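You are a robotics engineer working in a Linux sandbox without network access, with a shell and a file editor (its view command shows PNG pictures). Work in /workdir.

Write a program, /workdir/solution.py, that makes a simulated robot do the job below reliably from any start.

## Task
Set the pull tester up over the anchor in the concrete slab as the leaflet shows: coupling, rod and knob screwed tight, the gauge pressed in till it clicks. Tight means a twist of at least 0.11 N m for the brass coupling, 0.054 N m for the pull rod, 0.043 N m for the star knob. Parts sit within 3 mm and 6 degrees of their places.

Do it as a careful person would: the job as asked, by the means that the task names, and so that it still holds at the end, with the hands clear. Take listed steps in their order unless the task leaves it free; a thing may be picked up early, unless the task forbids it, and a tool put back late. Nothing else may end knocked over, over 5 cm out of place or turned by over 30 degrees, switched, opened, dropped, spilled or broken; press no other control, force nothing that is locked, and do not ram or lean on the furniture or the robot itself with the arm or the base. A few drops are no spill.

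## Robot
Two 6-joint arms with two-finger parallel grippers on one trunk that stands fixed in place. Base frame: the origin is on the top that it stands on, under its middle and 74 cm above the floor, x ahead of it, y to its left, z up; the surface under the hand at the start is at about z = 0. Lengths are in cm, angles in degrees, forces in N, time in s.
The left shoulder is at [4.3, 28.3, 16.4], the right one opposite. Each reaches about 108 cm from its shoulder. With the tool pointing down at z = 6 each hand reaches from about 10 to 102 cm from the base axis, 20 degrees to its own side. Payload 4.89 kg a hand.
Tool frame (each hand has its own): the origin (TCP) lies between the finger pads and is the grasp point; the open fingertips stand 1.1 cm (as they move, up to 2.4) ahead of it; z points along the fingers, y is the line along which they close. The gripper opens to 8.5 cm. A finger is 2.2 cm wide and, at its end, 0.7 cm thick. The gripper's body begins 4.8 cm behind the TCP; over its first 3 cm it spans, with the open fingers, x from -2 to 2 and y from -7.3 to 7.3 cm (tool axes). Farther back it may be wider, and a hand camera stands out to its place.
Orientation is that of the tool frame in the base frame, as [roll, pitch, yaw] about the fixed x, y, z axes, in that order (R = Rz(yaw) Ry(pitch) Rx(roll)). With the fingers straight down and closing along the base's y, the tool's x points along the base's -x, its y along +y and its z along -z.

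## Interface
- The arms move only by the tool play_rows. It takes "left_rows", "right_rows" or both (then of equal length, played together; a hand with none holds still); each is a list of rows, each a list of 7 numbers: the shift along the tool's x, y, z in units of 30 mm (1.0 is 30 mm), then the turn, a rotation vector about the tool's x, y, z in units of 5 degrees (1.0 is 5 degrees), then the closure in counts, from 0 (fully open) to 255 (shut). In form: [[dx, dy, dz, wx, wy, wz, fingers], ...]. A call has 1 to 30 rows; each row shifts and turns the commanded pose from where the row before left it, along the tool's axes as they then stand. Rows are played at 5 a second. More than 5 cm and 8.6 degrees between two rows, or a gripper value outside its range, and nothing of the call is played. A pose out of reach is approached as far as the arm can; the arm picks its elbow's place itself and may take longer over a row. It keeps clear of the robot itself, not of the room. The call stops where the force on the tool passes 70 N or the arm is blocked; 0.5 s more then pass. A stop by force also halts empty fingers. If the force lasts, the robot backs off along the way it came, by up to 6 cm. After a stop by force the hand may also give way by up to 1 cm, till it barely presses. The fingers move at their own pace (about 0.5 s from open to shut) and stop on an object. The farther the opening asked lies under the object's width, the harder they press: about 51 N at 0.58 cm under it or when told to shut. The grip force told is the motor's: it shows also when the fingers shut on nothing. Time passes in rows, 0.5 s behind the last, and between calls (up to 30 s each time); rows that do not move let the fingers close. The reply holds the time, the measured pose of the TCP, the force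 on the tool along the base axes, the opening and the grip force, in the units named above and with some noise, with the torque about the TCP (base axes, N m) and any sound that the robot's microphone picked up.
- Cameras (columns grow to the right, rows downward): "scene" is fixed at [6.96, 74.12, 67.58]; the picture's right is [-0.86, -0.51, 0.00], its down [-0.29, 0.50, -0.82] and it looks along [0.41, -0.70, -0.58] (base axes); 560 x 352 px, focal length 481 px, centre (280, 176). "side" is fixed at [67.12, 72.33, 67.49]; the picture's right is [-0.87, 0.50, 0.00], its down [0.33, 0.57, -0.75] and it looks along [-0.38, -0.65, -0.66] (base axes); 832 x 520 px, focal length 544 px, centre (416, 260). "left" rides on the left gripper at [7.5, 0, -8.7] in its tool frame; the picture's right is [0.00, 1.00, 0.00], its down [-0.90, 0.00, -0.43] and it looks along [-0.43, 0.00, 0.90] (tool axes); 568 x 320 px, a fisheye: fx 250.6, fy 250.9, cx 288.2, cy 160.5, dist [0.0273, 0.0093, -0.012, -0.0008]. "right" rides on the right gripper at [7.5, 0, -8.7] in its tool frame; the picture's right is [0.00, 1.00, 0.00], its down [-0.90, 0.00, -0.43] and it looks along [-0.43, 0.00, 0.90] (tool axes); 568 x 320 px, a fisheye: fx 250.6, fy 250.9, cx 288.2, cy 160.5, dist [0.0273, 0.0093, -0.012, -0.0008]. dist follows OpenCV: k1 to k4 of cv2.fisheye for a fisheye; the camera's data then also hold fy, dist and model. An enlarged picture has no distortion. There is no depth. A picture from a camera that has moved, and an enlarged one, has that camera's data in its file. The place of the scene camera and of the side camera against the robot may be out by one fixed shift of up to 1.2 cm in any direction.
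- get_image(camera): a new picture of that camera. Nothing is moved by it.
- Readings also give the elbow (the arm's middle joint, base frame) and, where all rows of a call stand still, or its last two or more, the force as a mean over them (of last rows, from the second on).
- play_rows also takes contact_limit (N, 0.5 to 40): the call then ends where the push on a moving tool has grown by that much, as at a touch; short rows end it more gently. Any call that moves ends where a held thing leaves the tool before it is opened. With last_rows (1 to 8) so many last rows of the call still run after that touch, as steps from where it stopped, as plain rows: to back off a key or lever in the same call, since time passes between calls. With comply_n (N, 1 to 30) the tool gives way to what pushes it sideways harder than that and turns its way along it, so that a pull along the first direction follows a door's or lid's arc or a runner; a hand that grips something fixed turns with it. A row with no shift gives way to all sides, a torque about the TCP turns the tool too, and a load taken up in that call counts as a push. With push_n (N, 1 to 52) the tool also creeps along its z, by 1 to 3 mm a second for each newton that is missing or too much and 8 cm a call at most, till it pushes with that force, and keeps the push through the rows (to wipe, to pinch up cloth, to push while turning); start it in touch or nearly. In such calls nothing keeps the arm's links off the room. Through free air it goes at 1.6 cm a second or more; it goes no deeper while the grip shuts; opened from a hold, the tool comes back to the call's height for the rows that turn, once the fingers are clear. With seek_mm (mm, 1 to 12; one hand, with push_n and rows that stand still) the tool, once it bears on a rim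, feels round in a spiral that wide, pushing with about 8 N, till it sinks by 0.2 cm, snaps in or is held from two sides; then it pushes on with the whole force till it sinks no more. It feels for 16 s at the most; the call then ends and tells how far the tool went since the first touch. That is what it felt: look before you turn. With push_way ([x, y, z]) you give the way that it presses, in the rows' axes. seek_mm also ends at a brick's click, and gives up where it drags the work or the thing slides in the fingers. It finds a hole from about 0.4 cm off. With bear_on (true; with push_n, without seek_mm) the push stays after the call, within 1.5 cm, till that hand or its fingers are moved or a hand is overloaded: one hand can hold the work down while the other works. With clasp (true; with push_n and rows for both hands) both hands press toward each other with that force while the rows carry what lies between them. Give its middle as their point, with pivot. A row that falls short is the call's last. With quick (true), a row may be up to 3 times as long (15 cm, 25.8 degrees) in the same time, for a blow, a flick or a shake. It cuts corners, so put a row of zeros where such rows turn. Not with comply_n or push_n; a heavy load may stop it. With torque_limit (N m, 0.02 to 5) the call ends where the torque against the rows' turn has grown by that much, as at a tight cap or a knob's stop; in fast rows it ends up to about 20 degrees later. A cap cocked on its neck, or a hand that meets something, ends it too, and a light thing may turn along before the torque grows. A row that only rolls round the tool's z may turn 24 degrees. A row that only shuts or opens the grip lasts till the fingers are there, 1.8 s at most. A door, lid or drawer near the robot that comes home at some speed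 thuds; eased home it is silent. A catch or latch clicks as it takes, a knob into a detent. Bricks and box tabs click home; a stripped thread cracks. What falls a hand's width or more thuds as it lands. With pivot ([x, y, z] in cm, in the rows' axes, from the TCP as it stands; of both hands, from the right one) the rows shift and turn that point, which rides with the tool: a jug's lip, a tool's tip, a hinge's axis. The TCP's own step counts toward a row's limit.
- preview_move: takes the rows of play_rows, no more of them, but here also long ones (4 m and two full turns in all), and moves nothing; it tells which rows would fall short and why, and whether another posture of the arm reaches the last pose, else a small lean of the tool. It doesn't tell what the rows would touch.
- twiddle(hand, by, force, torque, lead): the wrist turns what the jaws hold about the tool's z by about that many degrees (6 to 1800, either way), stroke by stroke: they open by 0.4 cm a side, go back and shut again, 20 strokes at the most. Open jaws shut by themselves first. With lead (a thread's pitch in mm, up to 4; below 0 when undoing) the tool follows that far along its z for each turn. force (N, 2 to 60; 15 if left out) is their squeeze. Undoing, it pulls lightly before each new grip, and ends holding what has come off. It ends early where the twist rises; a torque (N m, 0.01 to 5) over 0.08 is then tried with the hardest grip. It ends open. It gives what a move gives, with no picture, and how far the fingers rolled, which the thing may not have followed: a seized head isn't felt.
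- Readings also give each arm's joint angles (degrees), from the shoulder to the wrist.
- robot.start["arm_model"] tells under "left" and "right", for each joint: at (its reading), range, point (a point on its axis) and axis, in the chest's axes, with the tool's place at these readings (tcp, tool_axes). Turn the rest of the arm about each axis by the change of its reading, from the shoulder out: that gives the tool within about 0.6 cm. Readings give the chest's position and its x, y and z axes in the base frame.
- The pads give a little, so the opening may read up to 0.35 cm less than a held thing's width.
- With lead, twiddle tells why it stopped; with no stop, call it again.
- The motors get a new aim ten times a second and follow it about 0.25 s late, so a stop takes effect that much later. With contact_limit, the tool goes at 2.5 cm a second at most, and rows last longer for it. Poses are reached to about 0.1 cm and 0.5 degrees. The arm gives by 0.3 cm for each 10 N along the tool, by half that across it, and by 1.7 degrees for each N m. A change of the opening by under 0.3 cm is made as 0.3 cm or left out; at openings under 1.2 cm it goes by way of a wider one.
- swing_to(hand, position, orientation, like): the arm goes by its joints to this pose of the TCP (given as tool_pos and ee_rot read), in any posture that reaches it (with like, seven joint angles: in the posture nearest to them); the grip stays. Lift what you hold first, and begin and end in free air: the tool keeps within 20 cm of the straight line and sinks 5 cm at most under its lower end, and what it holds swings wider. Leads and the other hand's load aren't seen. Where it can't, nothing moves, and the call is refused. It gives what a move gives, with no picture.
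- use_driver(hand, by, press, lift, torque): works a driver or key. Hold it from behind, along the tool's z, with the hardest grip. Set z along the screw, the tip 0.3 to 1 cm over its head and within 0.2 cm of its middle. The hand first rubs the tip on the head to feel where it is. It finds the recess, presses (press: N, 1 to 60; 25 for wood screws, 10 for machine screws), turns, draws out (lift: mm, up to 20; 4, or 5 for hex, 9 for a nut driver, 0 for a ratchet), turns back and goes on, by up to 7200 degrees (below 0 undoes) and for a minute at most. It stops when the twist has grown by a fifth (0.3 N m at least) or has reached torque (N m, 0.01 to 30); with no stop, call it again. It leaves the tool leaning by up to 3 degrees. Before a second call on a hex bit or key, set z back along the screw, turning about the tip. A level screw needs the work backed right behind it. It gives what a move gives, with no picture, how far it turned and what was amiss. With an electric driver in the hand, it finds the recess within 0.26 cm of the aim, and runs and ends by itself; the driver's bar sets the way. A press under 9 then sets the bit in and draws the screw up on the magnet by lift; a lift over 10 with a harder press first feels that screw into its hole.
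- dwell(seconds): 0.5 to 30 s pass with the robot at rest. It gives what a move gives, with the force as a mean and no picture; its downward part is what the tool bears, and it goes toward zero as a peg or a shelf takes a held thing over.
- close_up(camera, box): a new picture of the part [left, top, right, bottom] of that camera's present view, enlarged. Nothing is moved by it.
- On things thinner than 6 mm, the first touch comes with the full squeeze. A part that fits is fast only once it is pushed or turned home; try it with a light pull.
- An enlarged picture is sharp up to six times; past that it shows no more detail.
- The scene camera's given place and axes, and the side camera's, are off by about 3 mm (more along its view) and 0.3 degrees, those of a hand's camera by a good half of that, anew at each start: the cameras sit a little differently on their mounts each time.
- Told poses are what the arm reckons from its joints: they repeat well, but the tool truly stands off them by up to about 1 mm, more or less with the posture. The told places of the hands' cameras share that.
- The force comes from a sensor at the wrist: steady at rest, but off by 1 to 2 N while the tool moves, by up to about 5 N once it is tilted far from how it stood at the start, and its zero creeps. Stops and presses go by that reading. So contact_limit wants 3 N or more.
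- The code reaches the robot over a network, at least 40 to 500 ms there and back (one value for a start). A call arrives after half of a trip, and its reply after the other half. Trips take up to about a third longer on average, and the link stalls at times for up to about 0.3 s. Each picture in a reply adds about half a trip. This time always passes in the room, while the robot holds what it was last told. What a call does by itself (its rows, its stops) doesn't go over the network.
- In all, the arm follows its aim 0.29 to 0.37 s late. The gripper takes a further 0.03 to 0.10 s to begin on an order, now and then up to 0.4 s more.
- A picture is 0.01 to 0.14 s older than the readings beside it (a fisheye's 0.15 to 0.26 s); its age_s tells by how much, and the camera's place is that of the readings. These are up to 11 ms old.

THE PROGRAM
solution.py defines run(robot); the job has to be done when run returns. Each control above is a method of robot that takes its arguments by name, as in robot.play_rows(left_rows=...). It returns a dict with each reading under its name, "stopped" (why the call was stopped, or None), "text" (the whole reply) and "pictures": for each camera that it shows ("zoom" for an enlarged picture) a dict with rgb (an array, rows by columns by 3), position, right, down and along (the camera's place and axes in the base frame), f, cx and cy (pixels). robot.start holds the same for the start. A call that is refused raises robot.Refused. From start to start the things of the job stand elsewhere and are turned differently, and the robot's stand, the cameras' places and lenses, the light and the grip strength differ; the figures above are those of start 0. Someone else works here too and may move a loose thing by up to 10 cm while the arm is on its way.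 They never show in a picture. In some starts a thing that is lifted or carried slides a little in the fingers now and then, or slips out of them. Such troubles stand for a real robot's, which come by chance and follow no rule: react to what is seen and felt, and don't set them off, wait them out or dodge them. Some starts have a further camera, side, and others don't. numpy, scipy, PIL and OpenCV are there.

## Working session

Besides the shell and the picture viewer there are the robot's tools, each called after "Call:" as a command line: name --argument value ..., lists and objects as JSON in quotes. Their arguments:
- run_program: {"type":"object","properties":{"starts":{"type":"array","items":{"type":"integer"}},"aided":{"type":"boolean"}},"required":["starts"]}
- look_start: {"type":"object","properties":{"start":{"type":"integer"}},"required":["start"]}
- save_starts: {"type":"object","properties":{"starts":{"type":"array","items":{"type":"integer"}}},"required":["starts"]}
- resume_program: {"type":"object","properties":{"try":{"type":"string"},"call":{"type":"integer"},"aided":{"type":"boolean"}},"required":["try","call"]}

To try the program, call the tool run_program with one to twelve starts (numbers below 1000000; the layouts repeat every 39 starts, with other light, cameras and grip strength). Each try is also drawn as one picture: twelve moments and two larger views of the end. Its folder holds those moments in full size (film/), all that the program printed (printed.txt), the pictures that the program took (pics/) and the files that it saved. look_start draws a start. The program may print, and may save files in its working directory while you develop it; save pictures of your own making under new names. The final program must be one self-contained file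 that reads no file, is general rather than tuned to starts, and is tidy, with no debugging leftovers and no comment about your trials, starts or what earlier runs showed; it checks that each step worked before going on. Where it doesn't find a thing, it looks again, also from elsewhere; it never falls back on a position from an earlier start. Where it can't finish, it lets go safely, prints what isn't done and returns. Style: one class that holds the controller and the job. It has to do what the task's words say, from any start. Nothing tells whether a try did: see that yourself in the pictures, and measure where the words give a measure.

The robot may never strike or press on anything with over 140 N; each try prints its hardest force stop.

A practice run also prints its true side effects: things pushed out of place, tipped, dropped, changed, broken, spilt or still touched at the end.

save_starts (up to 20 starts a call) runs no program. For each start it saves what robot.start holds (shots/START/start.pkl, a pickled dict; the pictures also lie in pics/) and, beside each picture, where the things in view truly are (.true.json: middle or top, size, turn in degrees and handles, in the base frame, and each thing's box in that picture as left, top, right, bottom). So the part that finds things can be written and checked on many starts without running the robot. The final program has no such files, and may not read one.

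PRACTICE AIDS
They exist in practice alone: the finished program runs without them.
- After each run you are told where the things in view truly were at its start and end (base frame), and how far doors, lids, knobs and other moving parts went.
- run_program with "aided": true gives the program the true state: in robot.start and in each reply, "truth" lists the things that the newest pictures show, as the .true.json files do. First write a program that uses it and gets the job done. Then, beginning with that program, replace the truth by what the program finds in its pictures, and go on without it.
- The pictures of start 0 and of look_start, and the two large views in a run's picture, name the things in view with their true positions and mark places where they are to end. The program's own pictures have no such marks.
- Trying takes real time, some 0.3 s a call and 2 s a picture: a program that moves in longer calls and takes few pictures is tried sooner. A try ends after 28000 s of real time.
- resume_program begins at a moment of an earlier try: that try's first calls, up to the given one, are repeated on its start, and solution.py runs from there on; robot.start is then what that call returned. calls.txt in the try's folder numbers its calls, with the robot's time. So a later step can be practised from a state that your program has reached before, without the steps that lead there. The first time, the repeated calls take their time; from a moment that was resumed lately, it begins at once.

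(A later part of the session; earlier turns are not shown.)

```bash
cd /workdir; cat src/a_geometry.py src/b_shapes.py src/c_models.py
```

```text
"""Sets the pull tester up over the anchor, in the leaflet's order.

Lengths are in cm, angles in degrees, forces in N. A pose is a 4 x 4 matrix. The parts are found by
fitting models of them to the edges in the hand cameras' pictures; the same models keep the arms clear.
"""
import functools
import heapq
import itertools
import math
from types import SimpleNamespace as Record

import cv2
import numpy as np
from scipy.spatial.transform import Rotation

# ---------------------------------------------------------------------------------------- geometry

X, Y, Z = np.eye(3)


def dot(a, b):
    return np.sum(a * b, -1)


def length(v):
    return np.sqrt(dot(v, v))


def unit(v):
    v = np.asarray(v, float)
    return v / np.maximum(length(v), 1e-12)[..., None]


def heading(degrees):
    return np.array([math.cos(math.radians(degrees)), math.sin(math.radians(degrees)), 0.0])


def bearing_of(v):
    return math.degrees(math.atan2(v[1], v[0]))


def between(a, b):
    return math.degrees(math.acos(np.clip(unit(a) @ unit(b), -1, 1)))


def wrapped(degrees, period=360):
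    return (degrees + period / 2) % period - period / 2


def frame(axes, origin=(0, 0, 0)):
    pose = np.eye(4)
    pose[:3, :3], pose[:3, 3] = axes, origin
    return pose


def shift(*by):
    return frame(np.eye(3), np.hstack(by))


def turn(axis, degrees):
    return frame(cv2.Rodrigues(unit(axis) * math.radians(degrees))[0])


def nudge(step):
    """The pose of a small step: a shift, then a rotation vector in radians."""
    return frame(cv2.Rodrigues(np.array(step[3:6], float))[0], step[:3])


def step_of(pose):
    return np.hstack([pose[:3, 3], Rotation.from_matrix(pose[:3, :3]).as_rotvec()])


def inverse(pose):
    return frame(pose[:3, :3].T, -pose[:3, :3].T @ pose[:3, 3])


def carry(pose, points):
    return np.asarray(points, float) @ pose[:3, :3].T + pose[:3, 3]


def aligned(a, b):
    """The least rotation that takes direction a to direction b."""
    axis = np.cross(a, b)
    if length(axis) < 1e-6:
        axis = np.cross(a, X if abs(a[0]) < 0.9 else Y)
    return turn(axis, between(a, b))


def about(point, rotation):
    return shift(point) @ rotation @ shift(-np.asarray(point))


def tilt_of(pose):
    return between(pose[:3, 2], Z)


def upright(origin, yaw=0.0):
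    return shift(origin) @ turn(Z, yaw)


# ------------------------------------------------------------------------------------------ shapes

STEEL, BRASS, ORANGE, BLUE, BLACK, WHITE, WOOD, STONE = range(8)
SIGHTS = np.array([math.sqrt(1 - z * z) * heading(137.5 * i) + z * Z for i, z in enumerate(np.linspace(0.995, -0.995, 150))])


def tube(radius, low, high, hole=0.0, at=(0, 0)):
    """A solid as (pose, half sizes, hole); a tube has a y size of 0."""
    return shift(at, (low + high) / 2), (radius, 0.0, (high - low) / 2), hole


def block(xs, ys, zs, pose=np.eye(4)):
    spans = np.array([xs, ys, zs], float)
    return pose @ shift(spans.mean(1)), np.abs(spans[:, 1] - spans[:, 0]) / 2, 0.0


def pack(solids):
    poses, halves, holes = zip(*solids)
    return Record(pose=np.array(poses), half=np.array(halves, float), hole=np.array(holes, float))


def placed(solids, pose):
    return Record(pose=pose @ solids.pose, half=solids.half, hole=solids.hole)


def chosen(record, keep):
    return Record(**{key: value[keep] for key, value in vars(record).items()})


def joined(records):
    return Record(**{key: np.concatenate([vars(r)[key] for r in records]) for key in vars(records[0])})


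def into(solids, points):
    """Points in the frame of each solid, as (solid, point, xyz)."""
    return (points[None] - solids.pose[:, None, :3, 3]) @ solids.pose[:, :3, :3]


def distances(solids, points):
    """Signed distance from each solid to each point."""
    local = into(solids, points)
    over = np.abs(local) - solids.half[:, None]
    ring = solids.half[:, 1] == 0
    radius = np.hypot(local[ring, :, 0], local[ring, :, 1])
    hole = np.where(solids.hole[ring] > 0, solids.hole[ring], -99)
    over[ring, :, 0] = np.maximum(radius - solids.half[ring, :1], hole[:, None] - radius)
    over[ring, :, 1] = -99
    return length(np.maximum(over, 0)) + np.minimum(over.max(-1), 0)


def distance(solids, points):
    return distances(solids, points).min(0, initial=99.0)


def cover(solids, points, eye, skin=0.03):
    """For each point, the share of its way to the eye at which that way leaves the last solid; 0 if it is free."""
    if not len(solids.hole) or not len(points):
        return np.zeros(len(points))
    start = into(solids, points)
    ray = into(solids, eye[None]) - start
    ray[np.abs(ray) < 1e-9] = 1e-9
    half = np.maximum(solids.half - skin, 0.01)[:, None]
    ring = solids.half[:, 1] == 0
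    half[ring, :, 1] = half[ring, :, 0]
    a, b = (-half - start) / ray, (half - start) / ray
    enter, leave = np.minimum(a, b).max(-1).clip(0), np.maximum(a, b).min(-1).clip(None, 1)
    flat, way = start[ring, :, :2], ray[ring, :, :2]
    rate = dot(way, way)
    nearest = -dot(flat, way) / rate
    miss = dot(flat, flat) - nearest ** 2 * rate
    outer = np.sqrt(np.maximum(half[ring, :, 0] ** 2 - miss, 0) / rate)
    hole = np.where(solids.hole[ring] > 0, solids.hole[ring] + skin, 0)[:, None]
    inner = np.sqrt(np.maximum(hole ** 2 - miss, 0) / rate)
    enter[ring], leave[ring] = np.maximum(enter[ring], nearest - outer), np.minimum(leave[ring], nearest + outer)
    blocked = leave > enter
    blocked[ring] &= (enter[ring] < nearest - inner) | (leave[ring] > nearest + inner)
    return (leave * blocked).max(0)


def hidden(solids, points, eye, skin=0.03):
    return cover(solids, points, eye, skin) > 0


def loft(outlines, colours, closed=False, spacing=0.2, trust=1.0):
    """Edge and face samples of the surface that runs through a row of counterclockwise outlines."""
    here = np.array(outlines, float)
    there = np.roll(here, -1, 0)
    ahead, beyond = np.roll(here, -1, 1), np.roll(there, -1, 1)
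    twice = np.cross(beyond - here, there - ahead)
    normal, area = unit(twice), length(twice) / 2
    level = np.broadcast_to(np.arange(len(here))[:, None], area.shape)
    real = (level < len(here) - 1) | closed
    edges = []
    for start, end, other, keep in ((here, ahead, np.roll(normal, 1, 0), real & np.roll(real, 1, 0)),
                                    (here, there, np.roll(normal, 1, 1), real)):
        start, way, first, second = start[keep], (end - start)[keep], normal[keep], other[keep]
        count = np.ceil(length(way) / spacing).astype(int).clip(1)
        owner = np.repeat(np.arange(len(count)), count)
        along = (np.arange(len(owner)) - (np.cumsum(count) - count)[owner] + 0.5) / count[owner]
        bend = dot(np.cross(second, first), unit(way)) * (-1 if end is ahead else 1)
        edges.append(chosen(Record(at=start[owner] + along[:, None] * way[owner], way=unit(way)[owner],
                                   first=first[owner], second=second[owner], bend=bend[owner],
                                   size=(length(way) / count)[owner] * trust), np.abs(bend[owner]) > 1e-3))
    random = np.random.default_rng(0)
    odds = (area * real).ravel()
    pick = random.choice(area.size, min(400, int(odds.sum() / spacing ** 2 / 3) + 8), p=odds / odds.sum())
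    u, v = random.uniform(0.1, 0.9, (2, len(pick), 1))
    a, b, c, d = (corner.reshape(-1, 3)[pick] for corner in (here, ahead, there, beyond))
    faces = Record(at=(a + u * (b - a)) * (1 - v) + (c + u * (d - c)) * v, normal=normal.reshape(-1, 3)[pick],
                   colour=np.resize(colours, len(here))[level.ravel()[pick]])
    return joined(edges), faces


def lathe(profile, colours, at=(0, 0), lobes=(), **options):
    """A turned piece. The profile (radius, height) runs from the bottom's middle round to the top's."""
    steps = 72 if lobes or max(r for r, _ in profile) > 1.4 else 36
    angle = np.arange(steps) * 2 * np.pi / steps
    outlines, solids = [], []
    for index, (radius, height) in enumerate(profile):
        radius = max(radius, 1e-3) + (lobes[index] * np.cos(6 * angle) if lobes else 0)
        outlines.append(np.stack([at[0] + radius * np.cos(angle), at[1] + radius * np.sin(angle),
                                  np.full(steps, height)], 1))
    hole = min(r for r, _ in profile)
    least = [(r - (lobes[i] if lobes else 0), z) for i, (r, z) in enumerate(profile)]
    for (r0, z0), (r1, z1) in zip(least, least[1:]):
        if z1 > z0 and min(r0, r1) > hole + 0.05:
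            low = solids[-1][0][2, 3] - 0.06 + solids[-1][1][2] if solids and min(r0, r1) < solids[-1][1][0] else z0
            solids.append(tube(min(r0, r1), low, z1, hole, at))
    return *loft(outlines, colours, hole > 0, **options), solids


def prism(outline, low, high, colour, **options):
    outline = np.array(outline, float)
    middle = outline * 1e-3 + outline.mean(0) * (1 - 1e-3)
    levels = ((middle, low), (outline, low), (outline, high), (middle, high))
    return loft([np.column_stack([ring, np.full(len(ring), z)]) for ring, z in levels], colour, **options)


def bar(xs, ys, zs, colour, **options):
    corners = [(xs[0], ys[0]), (xs[1], ys[0]), (xs[1], ys[1]), (xs[0], ys[1])]
    return *prism(corners, *zs, colour, **options), [block(xs, ys, zs)]


def bore(radius, low, high, at, colour):
    """The rims of a hole."""
    profile = [(radius + 0.1, high), (radius, high), (radius, low), (radius + 0.1, low)]
    return *lathe(profile, colour, at)[:2], []


def moved(piece, pose):
    edges, faces, solids = piece
    edges, faces, axes = Record(**vars(edges)), Record(**vars(faces)), pose[:3, :3].T
    edges.at, faces.at, faces.normal = carry(pose, edges.at), carry(pose, faces.at), faces.normal @ axes
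    edges.way, edges.first, edges.second = edges.way @ axes, edges.first @ axes, edges.second @ axes
    return edges, faces, [(pose @ where, half, hole) for where, half, hole in solids]


def model(*pieces, extra=(), holds=(), **facts):
    edges, faces = joined([p[0] for p in pieces]), joined([p[1] for p in pieces])
    solids = pack([solid for p in pieces for solid in p[2]] + list(extra))
    edges, faces = (chosen(samples, distance(solids, samples.at) > -0.05) for samples in (edges, faces))
    low, high = edges.at.min(0), edges.at.max(0)
    middle = np.array([facts.pop('middle_x', 0.0), 0.0, (low[2] + high[2]) / 2])
    cells = np.unique(np.round(edges.at / 0.45), axis=0, return_index=True)[1]
    corners = np.unique(np.argmax(edges.at @ SIGHTS.T, 0))
    return Record(edges=edges, faces=faces, solids=solids, middle=middle, height=high[2], hull=edges.at[cells],
                  corners=edges.at[corners[np.unique(np.round(edges.at[corners] / 0.5), axis=0, return_index=True)[1]]],
                  radius=length(edges.at - middle).max(), holds=holds, stencils=None, grasps=None, **facts)



SOCKET_CIRCLE = 5.4
SLAB_TOP = 6.5
PLATE_TOP = 6.9
SOCKET_TOP = 8.45
STUD_TOP = 7.8
PORT = 6.6
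FLOOR_TOP = 1.4
PEG = (0.8, -6.6)
ROD_HOLE = (7.8, 7.6)
BASES = ('slab', 'rod_holder', 'leg_holder')
PARTS = ('bridge', 'cell', 'knob', 'gauge', 'coupling', 'rod', 'washer', 'bearing', 'leg', 'leg', 'leg')


def holder(deep, wide, rail, top, holes):
    return [bar((-deep, deep - 0.01), (0.01 - wide, wide - 0.01), (0, FLOOR_TOP), WOOD, spacing=0.5),
            bar((rail, deep), (-wide, wide), (0, top), WOOD, spacing=0.5),
            *(bore(radius, FLOOR_TOP, top, at, WOOD) for radius, at in holes)]


def build_models():
    """Each thing's shape. It looks the same every period degrees (0: all round), and lies on its side tilted by side.

    holds are the bands that the fingers can take: width, from which height to which, and at which turns."""
    every = range(0, 360, 15)
    spokes = [turn(Z, angle) for angle in (0, 120, 240)]
    half_round = [(SOCKET_CIRCLE + 1.15 * math.cos(a), 1.15 * math.sin(a)) for a in np.linspace(-np.pi / 2, np.pi / 2, 13)]
    spoke = (*prism([(1.5, -1.15)] + half_round + [(1.5, 1.15)], 0, 1.0, ORANGE),
             [block((0.8, SOCKET_CIRCLE - 0.53), (-1.15, 1.15), (0, 1.0)), tube(1.15, 0, 1.0, 0.53, (SOCKET_CIRCLE, 0))])
    socket = lathe([(0.92, PLATE_TOP), (1.38, PLATE_TOP), (1.38, SOCKET_TOP), (1.08, SOCKET_TOP), (0.92, SOCKET_TOP - 0.18)],
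                   BLACK, (SOCKET_CIRCLE, 0))
    bracket = [bar((-3.9, 3.9), (9.4, 12.2), (0, 0.35), BLACK, spacing=0.5, trust=0.1),
               bar((-3.9, 3.9), (9.4, 9.75), (0.35, 3.3), BLACK, spacing=0.5, trust=0.1)]
    board = shift(-9.65, 0, 0.15) @ turn(Y, 30)
    return dict(
        slab=model(
            bar((-9.4, 9.4), (-9.4, 9.4), (0, SLAB_TOP), STONE, spacing=0.5, trust=0.1),
            lathe([(2.4, SLAB_TOP), (7.18, SLAB_TOP), (7.18, PLATE_TOP), (2.4, PLATE_TOP)], STEEL, trust=0.5),
            lathe([(0, SLAB_TOP), (0.8, SLAB_TOP), (0.8, SLAB_TOP + 0.3), (0.6, SLAB_TOP + 0.3), (0.6, STUD_TOP - 0.15),
                   (0.43, STUD_TOP), (0, STUD_TOP)], STEEL),
            *(moved(socket, s) for s in spokes), *(moved(b, turn(Z, a)) for b in bracket for a in (0, 180)),
            extra=[tube(0.75, 0, 1.1, 0, (x, y)) for x in (-2.2, 2.2) for y in (-11.1, 11.1)], period=360),
        rod_holder=model(*holder(10.2, 10.6, 5.2, 2.8, [(0.53, (7.8, -3.0)), (0.65, ROD_HOLE)]),
                         extra=[tube(1.0, 1.3, 2.3, 0, PEG), tube(0.55, 2.2, 3.3, 0, PEG)], period=360),
        leg_holder=model(*holder(9.8, 7.8, 4.6, 3.0, [(0.97, (7.2, y)) for y in (-5.2, 0, 5.2)]), period=360),
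        leaflet=model(moved(bar((0, 0.3), (-21, 21), (0, 30.5), WHITE, spacing=1.0), board),
                      extra=[block((0.3, 4), (-21, 21), (2, 28), board), block((-3, 9.7), (-21, 21), (0, 10)),
                             block((2.5, 9.7), (-21, 21), (10, 20))], period=360),
        coupling=model(
            lathe([(0.6, 0.12), (0.72, 0), (1.52, 0), (1.6, 0.08), (1.6, 0.42), (1.52, 0.5), (1.3, 0.5), (1.3, 3.3),
                   (1.2, 3.4), (0.72, 3.4), (0.6, 3.28)], BRASS), period=0, side=96, holds=[(2.6, 0.6, 3.3, every)]),
        rod=model(
            lathe([(0, 0), (0.45, 0), (0.58, 0.15), (0.58, 1.0), (0.92, 1.0), (1.0, 1.08), (1.0, 2.12), (0.92, 2.2),
                   (0.58, 2.2), (0.51, 6.85), (0.58, 6.9), (0.58, 10.45), (0.42, 10.65), (0, 10.65)], STEEL),
            period=0, side=93, holds=[(1.16, 6.9, 10.4, every)]),
        leg=model(
            lathe([(0, 0), (0.75, 0), (0.9, 0.15), (0.9, 5.45), (0.5, 5.45), (0.5, 6.1), (0.3, 6.35), (0, 6.35)], STEEL),
            period=0, side=90, holds=[(1.8, 0.2, 5.4, every)]),
        bridge=model(
            lathe([(0.65, 0), (2.45, 0), (2.45, 1.0), (2.2, 1.0), (2.2, 2.12), (2.12, 2.2), (0.65, 2.2)], ORANGE),
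            *(moved(spoke, s) for s in spokes),
            *(moved(bore(0.53, 0, 1.0, (SOCKET_CIRCLE, 0), ORANGE), s) for s in spokes), period=120, side=90,
            holds=[(4.4, 1.0, 2.1, every)]),
        cell=model(
            lathe([(0.68, 0), (2.4, 0), (2.5, 0.1), (2.5, 2.7), (2.4, 2.8), (0.68, 2.8)], BLUE),
            bar((2.3, PORT - 0.7), (-0.67, 0.67), (0.85, 2.08), STEEL),
            lathe([(0.46, 0.58), (1.0, 0.58), (1.0, 2.5), (0.65, 2.5), (0.46, 2.27)], BRASS, (PORT, 0)),
            period=360, middle_x=2.55, side=90, holds=[(5.0, 0.1, 2.7, every)]),
        bearing=model(
            lathe([(0.66, 0), (1.6, 0), (1.6, 0.35), (1.5, 0.35), (1.5, 0.75), (1.6, 0.75), (1.6, 1.1), (0.66, 1.1)],
                  [STEEL, STEEL, STEEL, BRASS, STEEL, STEEL, STEEL, STEEL]), period=0, side=90,
            holds=[(3.2, 0, 1.1, every)]),
        washer=model(lathe([(0.66, 0), (1.5, 0), (1.5, 0.3), (0.66, 0.3)], BLACK), period=0, side=90,
                     holds=[(3.0, 0, 0.3, every)]),
        knob=model(
            lathe([(0.6, 0), (1.3, 0), (1.3, 1.2), (2.35, 1.4), (2.55, 1.6), (2.55, 2.85), (2.3, 3.1), (0.6, 3.1)], BLACK,
                  lobes=(0, 0, 0, 0.23, 0.25, 0.25, 0.225, 0)),
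            extra=[tube(0.55, 1.55, 2.9, 0, 2.22 * heading(a)[:2]) for a in range(0, 360, 60)], period=60,
            side=90, holds=[(5.05, 1.6, 2.85, range(0, 360, 60)), (5.6, 1.6, 2.85, range(30, 360, 60))]),
        gauge=model(
            lathe([(0, 0), (0.32, 0), (0.45, 0.15), (0.45, 1.2), (0.75, 1.2), (0.75, 2.0), (2.3, 2.0), (2.47, 2.2),
                   (2.47, 3.85), (2.35, 4.0), (2.2, 4.0), (0, 4.0)], [BRASS] * 5 + [STEEL] * 5 + [WHITE]),
            period=0, side=90, holds=[(4.94, 2.2, 3.85, every)]))
```

```bash
cd /workdir; cat src/d_vision.py src/e_arms.py
```

```text
# ------------------------------------------------------------------------------------------ vision

NOTHING = chosen(pack([tube(1, 0, 1)]), slice(0))
FLAT, LEVEL = np.eye(6)[:, [0, 1, 5]], np.eye(6)[:, [0, 1, 2, 5]]


def make_view(picture, pose, blockers):
    """A picture ready for fitting; blockers are the robot's own solids as they stood."""
    light = cv2.GaussianBlur(np.sqrt(picture['rgb'].astype(np.float32) + 12) * 16, (0, 0), 0.8)
    grain = np.median(np.abs(np.diff(light, 2, axis=1))) * 1.5
    return Record(rgb=picture['rgb'], light=light, floor=max(0.35, 1.3 * grain), pose=pose, blockers=blockers,
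                  f=picture['f'], centre=np.array([picture['cx'], picture['cy']]) - 0.5,
                  size=np.array(picture['rgb'].shape[1::-1]), maps=None, known=[])


def project(view, points):
    local = (points - view.pose[:3, 3]) @ view.pose[:3, :3]
    depth = np.maximum(local[..., 2:], 0.5)
    return view.f * local[..., :2] / depth + view.centre, depth[..., 0]


def inside(view, pixels, margin=3):
    return np.all((pixels > margin) & (pixels < view.size - 1 - margin), -1)


def sample(image, pixels):
    flat = pixels.reshape(len(pixels), -1, 2).astype(np.float32)
    values = cv2.remap(image, flat, None, cv2.INTER_LINEAR, borderMode=cv2.BORDER_REPLICATE)
    return values.reshape(pixels.shape[:-1] + image.shape[2:])


def in_the_way(solids, eye, point, radius):
    """The solids that may hide something within the radius of the point."""
    offset, way = solids.pose[:, :3, 3] - eye, point - eye
    nearest = np.clip(offset @ way / (way @ way), 0, 1)[:, None] * way
    return chosen(solids, length(offset - nearest) < radius + length(solids.half))


def outline(shape, pose, view, others=NOTHING, pitch=3.0):
    """The shape's edges as the view should show them, a sample for about every pitch pixels."""
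    edges, eye = shape.edges, carry(inverse(pose), view.pose[:3, 3])
    sight = eye - edges.at
    first, second = np.einsum('ij,ij->i', sight, edges.first) > 0, np.einsum('ij,ij->i', sight, edges.second) > 0
    rim, crease = (first != second) & (edges.bend > 0), first & second & (np.abs(edges.bend) > 0.45)
    index = np.nonzero(rim | crease)[0]
    at = carry(pose, edges.at[index])
    pixel, depth = project(view, at)
    way = (project(view, at + 0.01 * edges.way[index] @ pose[:3, :3].T)[0] - pixel) / 0.01
    span = length(way) * edges.size[index] * np.where(rim[index], 1.0, 0.6 * edges.bend[index] ** 2)
    keep = np.nonzero(np.diff(np.floor(np.cumsum(span) / pitch), prepend=0) > 0)[0]
    whole = np.maximum(span[keep], pitch)
    free = ~hidden(shape.solids, edges.at[index[keep]], eye)
    keep, whole = keep[free], whole[free]
    free = inside(view, pixel[keep]) & ~hidden(others, at[keep], view.pose[:3, 3], 0.08)
    keep = keep[free]
    return Record(at=at[keep], pixel=pixel[keep], depth=depth[keep], across=unit(way[keep])[:, ::-1] * (1, -1),
                  index=index[keep], share=whole[free] / max(whole.sum(), 1e-9))


def find_edges(view, seen, reach):
    """For each sample, the offsets in pixels and the strengths of the picture's edges across it."""
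    stride = max(1.0, reach / 12)
    steps = np.arange(-int(reach / stride) - 3, int(reach / stride) + 4) * stride
    along = seen.across[:, ::-1] * (1, -1)
    strip = sample(view.light, seen.pixel[:, None, None] + steps[:, None, None] * seen.across[:, None, None]
                   + np.array([-2, -1, 0, 1, 2])[:, None] * stride * along[:, None, None])
    middle = strip.mean(2)
    slope = np.sqrt(np.mean((middle[:, 2:] - middle[:, :-2]) ** 2, -1)) / 2
    sideways = np.sqrt(np.mean((strip[:, 1:-1, 3:].mean(2) - strip[:, 1:-1, :2].mean(2)) ** 2, -1)) / 3
    before, peak, after = slope[:, 1:-3], slope[:, 2:-2], slope[:, 3:-1]
    sharp = peak - 0.8 * np.minimum(np.minimum(slope[:, :-4], slope[:, 4:]), np.minimum(before, after))
    found = (peak >= before) & (peak > after) & (peak > 1.5 * sideways[:, 2:-2]) & (sharp > view.floor)
    offset = steps[3:-3] + stride * (after - before) / (2 * np.maximum(2 * peak - before - after, 1e-6))
    return offset, np.where(found, sharp / (sharp + 2.5 * view.floor), 0)


def match(view, seen, reach):
    """Each sample's likeliest edge: its offset in pixels and its strength."""
    offset, strength = find_edges(view, seen, reach)
    best = np.argmax(strength / (1 + (2.5 * offset / reach) ** 2), 1)[:, None]
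    return np.take_along_axis(offset, best, 1)[:, 0], np.take_along_axis(strength, best, 1)[:, 0]


def pull(view, seen, centre):
    """How each sample moves across its edge, in pixels, with a shift and a turn about the centre."""
    flat = (seen.pixel - view.centre) / view.f
    local = np.column_stack([seen.across, -dot(seen.across, flat)]) * (view.f / seen.depth)[:, None]
    way = local @ view.pose[:3, :3].T
    return np.hstack([way, np.cross(seen.at - centre, way)])


def obstacles(view, world, point, radius):
    return in_the_way(joined([world, view.blockers]), view.pose[:3, 3], point, radius)


def fit(shape, pose, views, world=NOTHING, reaches=(0.4, 0.25, 0.15, 0.08, 0.05), freedom=np.eye(6), prior=None):
    """Moves the pose, along the columns of freedom, till the shape's edges lie on those in the views.

    prior, if given, maps a pose to the rows and wanted values of further equations on the step."""
    others = [obstacles(v, world, carry(pose, shape.middle), shape.radius + 1) for v in views]
    for reach in reaches:
        centre = carry(pose, shape.middle)
        rows, gaps, weights, scales = [], [], [], []
        for view, solids in zip(views, others):
            pixels = view.f / length(centre - view.pose[:3, 3])
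            seen = outline(shape, pose, view, solids, max(2.0, pixels * min(shape.radius, 5) / 22))
            if len(seen.at):
                gap, strength = match(view, seen, max(2.0, reach * pixels))
                rows.append(pull(view, seen, centre) / pixels)
                gaps.append(gap / pixels)
                weights.append(strength * seen.share * min(1.0, pixels / 30))
                scales.append(np.full(len(gap), max(0.7 / pixels, 0.35 * reach)))
        if not rows:
            break
        rows, gaps, weights, scales = np.vstack(rows), np.hstack(gaps), np.hstack(weights), np.hstack(scales)
        stiff = np.diag([1, 1, 1] + [shape.radius ** 2 / 2] * 3) * 2e-4
        bias = np.zeros(6)
        if prior:
            more, wanted = prior(pose, centre)
            stiff, bias = stiff + more.T @ more, more.T @ wanted
        step = np.zeros(6)
        for loose in (3, 1.5, 1, 1):
            weighted = rows.T * weights / (1 + ((gaps - rows @ step) / scales / loose) ** 2) ** 2
            step = freedom @ np.linalg.solve(freedom.T @ (weighted @ rows + stiff) @ freedom,
                                             freedom.T @ (weighted @ gaps + bias))
        pose = about(centre, nudge(step)) @ pose
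    return pose


def agreement(shape, pose, views, world=NOTHING):
    """The share of the shape's visible edges that the views show, and how many whole views' worth was visible."""
    centre, found, total = carry(pose, shape.middle), 0.0, 0.0
    for view in views:
        pixels = view.f / length(centre - view.pose[:3, 3])
        seen = outline(shape, pose, view, obstacles(view, world, centre, shape.radius),
                       max(2.0, pixels * min(shape.radius, 5) / 30))
        if len(seen.at):
            slack = max(0.9, 0.035 * pixels)
            offset, strength = find_edges(view, seen, 2.5 * slack)
            found += seen.share @ (np.minimum(1.6 * strength, 1) * np.exp(-0.5 * (offset / slack) ** 2)).max(1)
            total += seen.share.sum()
    return found / (total + 0.02), total


def calibrate(shape, pose, views, world):
    """How far the views agree that the shape is shifted and turned from the pose, and the error of their camera's mount."""
    rows, gaps, centre = [], [], carry(pose, shape.height * Z)
    for view in views:
        seen = fit(shape, pose, [view], world, (0.7, 0.6, 0.5, 0.4, 0.3, 0.25, 0.15, 0.08, 0.05, 0.05), LEVEL)
        axes, trust = view.pose[:3, :3], 1.0 if agreement(shape, seen, [view], world)[0] > 0.5 else 0.1
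        rows += [trust * np.hstack([np.eye(3), np.zeros((3, 1)), -axes, np.cross(centre - view.pose[:3, 3], axes.T).T]),
                 trust * 10 * np.hstack([0, 0, 0, 1, 0, 0, 0, -axes[2]])]
        step = step_of(inverse(pose) @ seen)
        gaps += [trust * (seen[:3, 3] - pose[:3, 3]), trust * 10 * step[5]]
    rows, stiff = np.vstack(rows), 0.02 / np.array([9, 9, 0.15, 0.1, 0.2, 0.2, 0.5, 0.003, 0.003, 0.003])
    found = np.linalg.solve(rows.T @ rows + np.diag(stiff ** 2), rows.T @ np.hstack(gaps))
    return found[:3], math.degrees(found[3]), nudge(found[4:])


def gaze(eyes, point, facings):
    """Tool poses whose camera sees the point from each eye, clear of the fingers, which lie toward the facing."""
    along = unit(point - eyes)
    right = unit(np.cross(facings, along))
    poses = np.tile(np.eye(4), (len(eyes), 1, 1))
    poses[:, :3] = np.stack([right, np.cross(along, right), along, eyes], -1)
    return poses @ turn(X, -13) @ inverse(CAMERA)


def camera_pose(picture):
    return frame(np.array([picture['right'], picture['down'], picture['along']], float).T, picture['position'])


def lens_pixels(picture, local):
    """Where a whole picture, plain or fisheye, shows points given in its camera's frame."""
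    angle = np.arctan2(length(local[..., :2]), local[..., 2])
    if 'dist' in picture:
        reach = angle * np.polyval([*picture['dist'][::-1], 1], angle.clip(0, 1.3) ** 2)
    else:
        reach = np.tan(angle.clip(0, 1.5))
    return unit(local[..., :2]) * reach[..., None] * picture['f'] + (picture['cx'], picture['cy'])


def table_corner(pictures):
    """The far right corner of the table, where the walls meet it: the top is bluer than they are."""
    xs, ys = np.arange(0, 90, 0.5), np.arange(-86, 5, 0.5)
    ground = np.stack(np.meshgrid(xs, ys, [0.0], indexing='ij'), -1)[:, :, 0]
    steps = np.zeros((2, len(xs), len(ys)))
    for picture in pictures:
        pixels = lens_pixels(picture, carry(inverse(camera_pose(picture)), ground))
        colour = np.log(sample(picture['rgb'].astype(np.float32), pixels) + 8)
        shown = np.all((pixels > 0) & (pixels < picture['rgb'].shape[1::-1]), -1) & (colour.max(-1) > 3.5)
        blue = np.where(shown, colour[..., 2] - colour[..., 0], np.nan)
        for axis in (0, 1):
            steps[axis] += np.nan_to_num(np.roll(blue, 2, axis) - np.roll(blue, -2, axis)).clip(-0.3, 0.3)
    score = steps[0, :, ::-1].cumsum(1)[:, ::-1] - steps[1].cumsum(0)
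    score = np.where(((xs > 55) & (xs < 86))[:, None] & (ys > -83) & (ys < -47), score, -np.inf)
    far, right = np.unravel_index(np.argmax(score), score.shape)
    return xs[far], ys[right]


# -------------------------------------------------------------------------------------------- arms

HANDS = ('right', 'left')
OTHER = dict(zip(HANDS, HANDS[::-1]))
MIRROR = {'right': np.eye(4), 'left': np.diag([1.0, -1.0, 1.0, 1.0])}
ROOT = np.array([6.0, -42.0, 16.4])
UPPER, FORE, ASIDE, WRIST, REACH = 42.5, 39.2, 13.4, 10.0, 24.2
LIMITS = np.array([[-160, -88, 12, -60, 18, -168], [160, 105, 157, 265, 162, 168]], float)
LINK_RADII = (6.5, 5.6, 6.4, 4.6, 4.6, 4.6, 4.5)
LINK_BALLS = (4, 9, 4, 10, 4, 4, 4)
CAMERA = frame(np.array([[0, 1, 0], [-0.903, 0, -0.43], [-0.43, 0, 0.903]]).T, (7.5, 0, -8.7))
DOWN = turn(Y, 180)
OPEN = 8.5


def forward(hand, joints):
    """The tool's poses, and the two ends of each link, for rows of joint angles."""
    a = np.radians(np.atleast_2d(joints)).T[:, :, None]
    out = np.cos(a[0]) * X + np.sin(a[0]) * Y
    side = np.cross(Z, out)
    pitch = a[1] + a[2] - a[3] + np.pi / 2
    upper, fore, link, square = (np.sin(t) * out + np.cos(t) * Z for t in (a[1], a[1] + a[2], pitch, pitch + np.pi / 2))
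    z = square * np.sin(a[4]) + side * np.cos(a[4])
    x = -link * np.cos(a[5]) - np.cross(z, link) * np.sin(a[5])
    elbow = ROOT + UPPER * upper
    first = elbow + FORE * fore
    second = first + ASIDE * side
    third = second + WRIST * link
    tools = np.tile(np.eye(4), (len(z), 1, 1))
    tools[:, :3] = np.stack([x, np.cross(z, x), z, third + REACH * z], -1)
    links = np.array([(ROOT + 0 * side, ROOT + 15.5 * side), (ROOT + 13.8 * side, elbow + 13.8 * side),
                      (elbow + 15.5 * side, elbow - side), (elbow + 0.7 * side, first + 0.7 * side),
                      (first - 1.5 * side, second), (second - 1.5 * link, third), (third - 1.5 * z, third + 8 * z)])
    return MIRROR[hand] @ tools @ MIRROR[hand], links.transpose(2, 0, 1, 3) @ MIRROR[hand][:3, :3]


def solve(hand, tools):
    """Joint angles for each tool pose, with the elbow up; NaN where there are none."""
    tools = MIRROR[hand] @ np.reshape(tools, (-1, 4, 4)) @ MIRROR[hand]
    x, z = tools[:, :3, 0], tools[:, :3, 2]
    wrist = tools[:, :3, 3] - REACH * z - ROOT
    with np.errstate(invalid='ignore', divide='ignore'):
        swing = np.arctan2(wrist[:, 1], wrist[:, 0]) - np.arcsin(ASIDE / np.hypot(wrist[:, 0], wrist[:, 1]))
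        out = np.cos(swing)[:, None] * X + np.sin(swing)[:, None] * Y
        pitch = np.arctan2(dot(z, out), z[:, 2]) % (2 * np.pi) - np.pi / 2
        link = np.sin(pitch)[:, None] * out + np.cos(pitch)[:, None] * Z
        r, h = dot(wrist, out) - WRIST * np.sin(pitch), wrist[:, 2] - WRIST * np.cos(pitch)
        elbow = np.arccos((r * r + h * h - UPPER ** 2 - FORE ** 2) / (2 * UPPER * FORE))
        lift = np.arctan2(r, h) - np.arctan2(FORE * np.sin(elbow), UPPER + FORE * np.cos(elbow))
        joints = np.degrees(np.stack([swing, lift, elbow, lift + elbow + np.pi / 2 - pitch,
                                      np.arccos(dot(z, np.cross(Z, out))),
                                      np.arctan2(-dot(x, np.cross(z, link)), -dot(x, link))], -1))
    joints[:, 0] = wrapped(joints[:, 0])
    joints[~np.all((joints >= LIMITS[0]) & (joints <= LIMITS[1]), 1)] = np.nan
    return joints


def fingertip(width):
    """How far the fingertips stand ahead of the TCP at this opening."""
    return min(2.35, math.sqrt(5.7 ** 2 - (width / 2 - 0.5) ** 2) - 3.24)


def finger_solids(width):
    half, tip = width / 2, fingertip(width)
    spans = [(1.1, (half, half + 0.7), (tip - 3.75, tip)), (0.75, (half + 0.7, half + 1.35), (tip - 4.4, tip - 0.65)),
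             (1.9, (half + 0.2, half + 1.5), (tip - 5.0, tip - 3.7)), (1.35, (half + 1.5, half + 3.25), (tip - 5.6, tip - 4.3)),
             (2.0, (2.2, max(half + 3.25, 6.8)), (-9.2, tip - 5.6))]
    return [block((-x, x), side * np.array(ys), zs) for x, ys, zs in spans for side in (1, -1)] + [
        block((-1.9, 1.9), (-2.2, 2.2), (-9.2, -4.85))]


def hand_solids(width):
    return finger_solids(width) + [tube(3.8, -15, -8.6), block((-5.5, -3), (-1.7, 1.7), (-12.2, -8.3)),
                                   block((3.5, 9.9), (-1.3, 1.3), (-11.8, -8.0))]


def skin(solids):
    """Points that cover the surfaces of the solids, closer on the thin ones."""
    points = []
    for pose, half, hole in solids:
        box = np.array([half[0], half[1] or half[0], half[2]])
        spacing = np.clip(1.3 * box.min(), 0.55, 1.6)
        grid = np.stack(np.meshgrid(*(np.linspace(-1, 1, math.ceil(2 * h / spacing) + 1) for h in box)), -1).reshape(-1, 3)
        grid = grid[np.abs(grid).max(1) > 0.999]
        if not half[1]:
            grid[:, :2] = unit(grid[:, :2]) * np.abs(grid[:, :2]).max(1, keepdims=True)
            grid = grid[length(grid[:, :2]) * box[0] >= hole]
        points.append(carry(pose, grid * box))
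    return np.vstack(points)


@functools.lru_cache
def hand_skin(tenths):
    return skin(hand_solids(tenths / 10))


def rod_between(start, end, radius):
    pose = shift((start + end) / 2) @ aligned(Z, end - start)
    return pose, (radius, 0.0, length(end - start) / 2 + 0.7 * radius), 0.0


def link_solids(hand, joints):
    return pack([rod_between(*ends, radius) for ends, radius in zip(forward(hand, joints)[1][0], LINK_RADII)])


def link_balls(links):
    """Centres (row, ball, xyz) and radii of balls that fill the links."""
    centres = [links[:, i, :1] + np.linspace(0, 1, n)[:, None] * (links[:, i, 1:] - links[:, i, :1])
               for i, n in enumerate(LINK_BALLS)]
    return np.concatenate(centres, 1), np.repeat(LINK_RADII, LINK_BALLS)


def gaps(bodies, points, radii=0.0, horizon=3.0):
    """For each row of points, the least gap to any of the bodies, up to the horizon."""
    flat, radii = points.reshape(-1, 3), np.broadcast_to(radii, points.shape[:-1]).ravel()
    least, pad = np.full(len(flat), horizon), horizon + radii.max()
    for solids in bodies:
        extent = (np.abs(solids.pose[:, :3, :3]) @ np.where(solids.half > 0, solids.half, solids.half[:, :1])[..., None])[..., 0]
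        low, high = (solids.pose[:, :3, 3] - extent).min(0) - pad, (solids.pose[:, :3, 3] + extent).max(0) + pad
        near = np.nonzero((flat[:, 2] < high[2]) & (flat[:, 0] > low[0]) & (flat[:, 0] < high[0])
                          & (flat[:, 1] > low[1]) & (flat[:, 1] < high[1]))[0]
        least[near] = np.minimum(least[near], distance(solids, flat[near]) - radii[near])
    return least.reshape(len(points), -1).min(1)


def spread(poses, points):
    """The points as each of the poses carries them."""
    return points @ poses[:, :3, :3].transpose(0, 2, 1) + poses[:, None, :3, 3]


def line(start, end, step=4.0):
    """Poses from start (left out) to end, a row apart."""
    way = step_of(inverse(start) @ end)
    count = max(1, math.ceil(max(length(way[:3]) / step, math.degrees(length(way[3:])) / (2 * step))))
    return np.array([start @ nudge(way * (i + 1) / count) for i in range(count)])


def sweep(hand, corners):
    """Joint angles along straight lines through the corners (the first left out), a row apart."""
    rows = []
    for start, end in zip(corners, corners[1:]):
        tools = forward(hand, np.linspace(start, end, 21))[0]
        steps = np.linalg.inv(tools[:-1]) @ tools[1:]
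        turns = np.degrees(Rotation.from_matrix(steps[:, :3, :3]).magnitude())
        effort = np.cumsum(np.hstack([0, np.maximum(length(steps[:, :3, 3]) / 4.4, turns / 7.8)
                                      .clip(np.abs(end - start).max() / 200 + 1e-6)]))
        shares = np.interp(np.linspace(0, effort[-1], math.ceil(effort[-1]) + 1)[1:], effort, np.linspace(0, 1, 21))
        rows.append(start + shares[:, None] * (end - start))
    return np.vstack(rows)


FIXTURES = [pack([tube(7.7, 0, 10.5, 0, ROOT[:2] * (1, side)), tube(6.3, 10, 23.5, 0, ROOT[:2] * (1, side))]) for side in (1, -1)] + [
    pack([tube(5.3, 0, 8.2), block((-12, 6.8), (-2.8, 2.8), (7.8, 11.7))]),
    pack([rod_between(np.array(a, float), np.array(b, float), 2.6)
          for a, b in (((0, 0, 11), (-19, 0, 75)), ((-19, 0, 75), (0, 0, 105)))])]
```

```bash
cd /workdir; cat src/f_search.py src/g_grasps.py
```

```text
# ------------------------------------------------------------------------------------------ search

SLANTS = 8
CELL = 6
SKY = 500.0
# Each colour's warmth, greenness and lightness against the table top's, and how far they stray.
TINTS = np.array([((0.16, 0, -0.05), (0.13, 0.05, 0.7)), ((1.35, 0.3, -0.65), (0.55, 0.14, 0.8)),
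                  ((1.15, -0.05, -0.5), (0.35, 0.05, 0.7)), ((-0.33, -0.02, -0.7), (0.16, 0.05, 0.6)),
                  ((0.2, 0, -1.15), (0.2, 0.06, 0.45)), ((0.25, 0, 0.25), (0.11, 0.04, 0.5)),
                  ((0.76, 0.05, -0.3), (0.16, 0.04, 0.7)), ((0.33, 0.01, -0.2), (0.11, 0.04, 0.6))], np.float32)


def stencils(shape):
    """For each line of sight, a few points of the shape's outline and of its faces."""
    if shape.stencils is None:
        rows, faces = [], shape.faces
        for sight in SIGHTS:
            eye = shape.middle + 50 * sight
            view = Record(pose=shift(eye) @ aligned(Z, -sight), f=600, centre=np.full(2, 999), size=np.full(2, 1999))
            seen = outline(shape, np.eye(4), view, pitch=1.0)
            shown = (faces.normal @ sight).clip(0) * ~hidden(shape.solids, faces.at, eye) + 1e-9
            edge, face = (np.searchsorted(np.cumsum(odds), (np.arange(count) + 0.5) / count * odds.sum())
                          for odds, count in ((seen.share, 40), (shown, 16)))
            rows.append((np.vstack([seen.at[edge], faces.at[face]]), shape.edges.way[seen.index[edge]], faces.colour[face]))
        at, way, colour = map(np.array, zip(*rows))
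        shape.stencils = Record(at=at.astype(np.float32), way=way.astype(np.float32), colour=colour)
    return shape.stencils


def edge_maps(view):
    """How surely an edge runs through each pixel, in each of the slants."""
    u, v = np.meshgrid(*[np.arange(-5, 6, dtype=np.float32)] * 2)
    slopes = []
    for c, s, _ in (heading(180 * k / SLANTS) for k in range(SLANTS)):
        along, across = u * c + v * s, v * c - u * s
        kernel = across * np.exp(-along ** 2 / 10 - across ** 2)
        slopes.append(np.sqrt(cv2.transform(cv2.filter2D(view.light, -1, kernel / np.sum(kernel * across)) ** 2, np.ones((1, 3)) / 3)))
    sharp = np.array([slope - 1.2 * slopes[k - SLANTS // 2] - 0.9 * cv2.GaussianBlur(slope, (0, 0), 3.0)
                      for k, slope in enumerate(slopes)]) - 0.3 * view.floor
    return sharp.clip(0) / (sharp.clip(0) + 1.2 * view.floor)


def table_points(view):
    """Where the rays through a coarse grid of the view's pixels meet the table top."""
    pixels = np.stack(np.meshgrid(*(np.arange(CELL / 2, side + CELL / 2, CELL) for side in view.size)), -1)
    rays = np.dstack([(pixels - view.centre) / view.f, np.ones(pixels.shape[:2])]) @ view.pose[:3, :3].T
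    depth = view.pose[2, 3] / np.maximum(-rays[..., 2], 0.1)
    return view.pose[:3, 3] + depth[..., None] * rays, depth


def study(view, things):
    """Readies the view's maps for a search among what the known things leave unexplained."""
    eye, (ground, depth) = view.pose[:3, 3], table_points(view)

    def blot(solids):
        solids = in_the_way(solids, eye, ground[len(ground) // 2, len(ground) // 2], length(ground[0, 0] - ground[-1, -1]) / 2)
        view.depth = np.minimum(view.depth, depth * (1 - cover(solids, ground.reshape(-1, 3), eye).reshape(depth.shape)))

    if view.maps is None:
        view.depth, view.levels = depth, {}
        blot(view.blockers)
        logs = np.log(cv2.resize(view.rgb, tuple(view.size // 2), interpolation=cv2.INTER_AREA).astype(np.float32) + 6)
        tint = logs @ np.array([[1, -0.5, 1 / 3], [0, 1, 1 / 3], [-1, -0.5, 1 / 3]], np.float32)
        coarse = cv2.resize(tint, depth.shape[::-1], interpolation=cv2.INTER_AREA)
        bare = coarse[view.depth >= np.minimum(depth, np.median(view.depth / depth) * depth)]
        tint -= np.median(bare[np.abs(bare[:, 0] - np.percentile(bare[:, 0], 20)) < 0.1], 0)
        colours = [1 / (1 + dot((tint - mean) / stray, (tint - mean) / stray) ** 2 / 4) for mean, stray in TINTS]
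        view.maps = np.vstack([halved(edge_maps(view), np.maximum), colours]).astype(np.float32)
    for thing in things:
        if not any(thing.pose is pose for pose in view.known):
            view.known.append(thing.pose)
            view.levels = {}
            blot(placed(thing.shape.solids, thing.pose))
            seen, keep = outline(thing.shape, thing.pose, view, pitch=1.5), np.ones(view.maps.shape[1:], np.float32)
            for pixel, along, away in zip(seen.pixel / 2, seen.across[:, ::-1] * (1, -1), seen.depth):
                ends = np.round([pixel + side * along * 0.15 * view.f / away / 2 for side in (1, -1)]).astype(int).tolist()
                cv2.line(keep, *ends, 0.3, max(2, round(0.12 * view.f / away)))
            view.maps[:SLANTS] *= keep


def halved(maps, merge):
    maps = maps[:, :maps.shape[1] // 2 * 2, :maps.shape[2] // 2 * 2]
    return merge(merge(maps[:, ::2, ::2], maps[:, 1::2, ::2]), merge(maps[:, ::2, 1::2], maps[:, 1::2, 1::2]))


def blurred(view, level):
    """The view's maps in cells of 2 ** level pixels; an edge counts by what it has over the clutter round it."""
    if level not in view.levels:
        edges, colours = view.maps[:SLANTS], view.maps[SLANTS:]
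        for _ in range(level - 1):
            edges, colours = halved(edges, np.maximum), halved(colours, np.add) / 4
        edges = [np.maximum(edge, 1.5 * cv2.GaussianBlur(edge, (0, 0), 0.8)).clip(0, 1) for edge in edges]
        clutter = cv2.GaussianBlur(np.mean(edges, 0), (0, 0), 2.0)
        view.levels[level] = np.vstack([edges - clutter, 0.7 * colours])
    return view.levels[level]


def glance(shape, poses, views, blur):
    """How well the views show the shape's edges and colours at each pose, give or take the blur."""
    stencil, found, weight = stencils(shape), np.zeros(len(poses)), np.zeros(len(poses))
    centres, count = poses[:, :3, :3] @ shape.middle + poses[:, :3, 3], stencil.way.shape[1]
    shares = np.repeat([0.7 / count, 0.3 / stencil.colour.shape[1]], [count, stencil.colour.shape[1]]).astype(np.float32)
    for view in views:
        pixels, depth = project(view, centres)
        near = np.nonzero(inside(view, pixels, -0.5 * shape.radius * view.f / depth[:, None]))[0]
        for some in np.array_split(near, len(near) // 4000 + 1) if len(near) else ():
            level = int(np.clip(round(math.log2(blur * view.f / np.median(depth[near]))), 1, 5))
            maps = blurred(view, level)
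            local = (inverse(view.pose) @ poses[some]).astype(np.float32)
            sights = ((view.pose[:3, 3] - centres[some])[:, None] @ poses[some, :3, :3])[:, 0]
            index, axes = np.argmax(sights @ SIGHTS.T, 1), local[:, :3, :3]
            x, y, z = (axes @ stencil.at[index].transpose(0, 2, 1) + local[:, :3, 3:]).transpose(1, 0, 2)
            a, b, c = (axes @ stencil.way[index].transpose(0, 2, 1)).transpose(1, 0, 2)
            x, y = x / z, y / z
            slant = np.rint(np.arctan2(b - y[:, :count] * c, a - x[:, :count] * c) * (SLANTS / np.pi)).astype(int) % SLANTS
            u, v = (np.floor(t * view.f + float(middle) + 0.5).astype(int) for t, middle in zip((x, y), view.centre))
            shown = (u >= 0) & (v >= 0) & (u >> level < maps.shape[2]) & (v >> level < maps.shape[1])
            u, v = u * shown, v * shown
            shown &= z < view.depth[v // CELL, u // CELL] + 1.0
            found[some] += (maps[np.hstack([slant, SLANTS + stencil.colour[index]]), v >> level, u >> level] * shown) @ shares
            weight[some] += shown @ shares
    return found / (weight + 0.4)


def relief(things):
    """The height that a part can lie at, as a function of places; where none can lie, it is out of all sight."""
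    tops = [(shift(ROOT * (1, side, 0)), (7.7, 0), SKY) for side in (1, -1)] + [(np.eye(4), (5.3, 0), SKY)]
    for thing in things:
        if thing.kind == 'leaflet':
            tops.append((thing.pose, (9.9, 21.2), SKY))
        elif thing.kind in BASES:
            solids = placed(thing.shape.solids, thing.pose)
            tops += [(pose, half, pose[2, 3] + half[2]) for pose, half in zip(solids.pose, solids.half)
                     if min(half[0], half[1] or half[0]) > 2]

    def height(points):
        found = np.zeros(points.shape[:-1])
        for pose, half, top in tops:
            x, y = np.moveaxis(np.abs((points[..., :2] - pose[:2, 3]) @ pose[:2, :2]), -1, 0)
            found = np.maximum(found, top * ((x < half[0] - 0.3) & (y < half[1] - 0.3) if half[1]
                                             else np.hypot(x, y) < half[0] - 0.3))
        return found
    return height


def resting(shape, axes, spots, height):
    """Poses with these axes and their middles over the spots, lowered till they rest."""
    poses = np.tile(np.eye(4), (len(axes), 1, 1))
    poses[:, :3, :3], poses[:, :2, 3] = axes, spots[:, :2] - axes[:, :2] @ shape.middle
    points = spread(poses, shape.corners)
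    poses[:, 2, 3] = (height(points) - points[..., 2]).max(1)
    return poses


def leaders(scores, spots, radius, count, each=1):
    """Indices of the best scores, at most so many in each of so many neighbourhoods."""
    order, best = np.argsort(-scores), []
    while len(order) and len(best) < count:
        near = length(spots[order, :2] - spots[order[0], :2]) < radius
        best.append(order[near][:each])
        order = order[~near]
    return np.concatenate(best)


def search(shape, views, spots, height, random, tumbled=False, count=8):
    """The likeliest poses of the shape, with its middle near one of the spots, and their scores."""
    coarse = 1.3 if shape.radius > 9 else min(0.67, shape.radius / 6)
    apart = max(2.0, 0.5 * shape.radius)

    def trial(axes, spots, blur):
        poses = resting(shape, axes, spots, height)
        return Record(pose=poses, spot=spots, score=glance(shape, poses, views, blur))

    def fittest(pool, young):
        return chosen(pool, pool.score.reshape(-1, young).argmax(1) + np.arange(0, len(pool.score), young))

    def rolled(count, widths):
        return Rotation.from_rotvec(random.normal(size=(count, 3)) * np.radians(widths)).as_matrix()

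    def around(spots, repeats, width):
        return np.repeat(spots, repeats, 0) + random.uniform(-width, width, (len(spots) * repeats, 3)) * (1, 1, 0)

    def shaken(pool, blur, width, slide=0.0, young=40):
        axes, spots = np.repeat(pool.pose[:, :3, :3], young, 0), around(pool.spot, young, width + slide)
        free = (axes[:, 2:, 2] < 0.9999) | (Z > 0)
        axes = rolled(len(axes), math.degrees(width / shape.radius) * free) @ axes
        axes[::young], spots[::young] = pool.pose[:, :3, :3], pool.spot
        return fittest(trial(axes, spots, blur), young)

    def spun(pool, blur):
        spins = np.array([turn(Z, angle) for angle in range(0, max(shape.period, 1), 5)])
        poses = (pool.pose[:, None] @ spins).reshape(-1, 4, 4)
        return fittest(trial(poses[:, :3, :3], spread(poses, shape.middle[None])[:, 0], blur), len(spins))

    first = trial(rolled(len(spots), (0, 0, 999)), spots, coarse)
    seeds, pools = spots[leaders(first.score, spots, apart, 2 * count)], []
    for lean, repeats in ((0, 60 + 8 * shape.period), (15, 1500), (120, 1500))[:3 if tumbled else 1]:
        spots = around(seeds, repeats, min((0.6 if lean else 0.3) * shape.radius, 2.5))
        pool = trial(rolled(len(spots), (lean, lean, 0)) @ rolled(len(spots), (0, 0, 999)), spots, coarse)
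        pools.append(chosen(pool, leaders(pool.score, spots, apart, count, 4)))
    pool = shaken(shaken(joined(pools), coarse, coarse), coarse / 2, 0.7 * coarse)
    pool = shaken(pool, coarse, 0.0, 0.4 * shape.radius, 160)
    pool = spun(shaken(shaken(pool, coarse / 2, 0.7 * coarse), coarse / 2, 0.4 * coarse), coarse / 2)
    pool = shaken(shaken(pool, 0.17, 0.25 * coarse), 0.17, 0.07)
    return chosen(pool, np.argsort(-pool.score))


# ------------------------------------------------------------------------------------------ grasps

LEANS = (0, 180, *(side * lean for lean in (10, 20, 32, 45, 58, 72, 90, 110, 130, 155) for side in (1, -1)))
DEPTHS = (0.1, 0.25, 0.4, 0.6, 0.85, 1.15, 1.5)
SPINS = np.array([turn(Z, angle) for angle in range(0, 360, 15)])


def grasps(shape):
    """The ways to take the shape: poses of the tool in its frame, and what speaks against each.

    The fingers close across the shape's axis; a lean of 0 takes it straight from its top."""
    if shape.grasps is None:
        found = []
        for rank, (width, low, high, spins) in enumerate(shape.holds):
            band, span, tip = np.linspace(low, high, 31)[:, None] * Z, high - low, fingertip(width)
            levels = np.linspace(low, high, 2 * math.ceil(span / 2.8) + 1)[1::2]
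            turns, count = np.array([turn(Z, spin) for spin in spins]), len(spins)
            for lean, level, depth, aside in itertools.product(LEANS, levels, DEPTHS, (0, 0.5, -0.5)):
                pose = shift(0, 0, level) @ turn(Y, lean) @ shift(aside, 0, tip - depth) @ DOWN
                x, _, z = carry(inverse(pose), band).T
                bite = span * np.mean((np.abs(x) < 1.0) & (z < tip - 0.1) & (z > tip - 3.6))
                if bite > 0.4 * min(span, 1.6):
                    cost = (3 * max(0, 1 - bite / min(span, 2.2)) + 0.8 * (lean != 0) + abs(lean) / 60 + 1.6 * abs(aside)
                            + 0.2 * abs(depth - min(span / 2 + 0.25, 1.2)) + 1.5 * rank)
                    facts = dict(width=width, lean=abs(lean), straight=not (lean or aside), cost=cost, family=len(found))
                    found.append(Record(pose=turns @ pose, **{key: np.full(count, value) for key, value in facts.items()}))
        shape.grasps = joined(found)
    return shape.grasps


def tightness(gap):
    """What speaks against passing something by this gap."""
    return np.where(gap > 0, 14 * np.maximum(0.5 - gap, 0) ** 2, np.inf)


def receding(pose, way, steps):
    return np.array([shift(way * step) @ pose for step in steps])
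```

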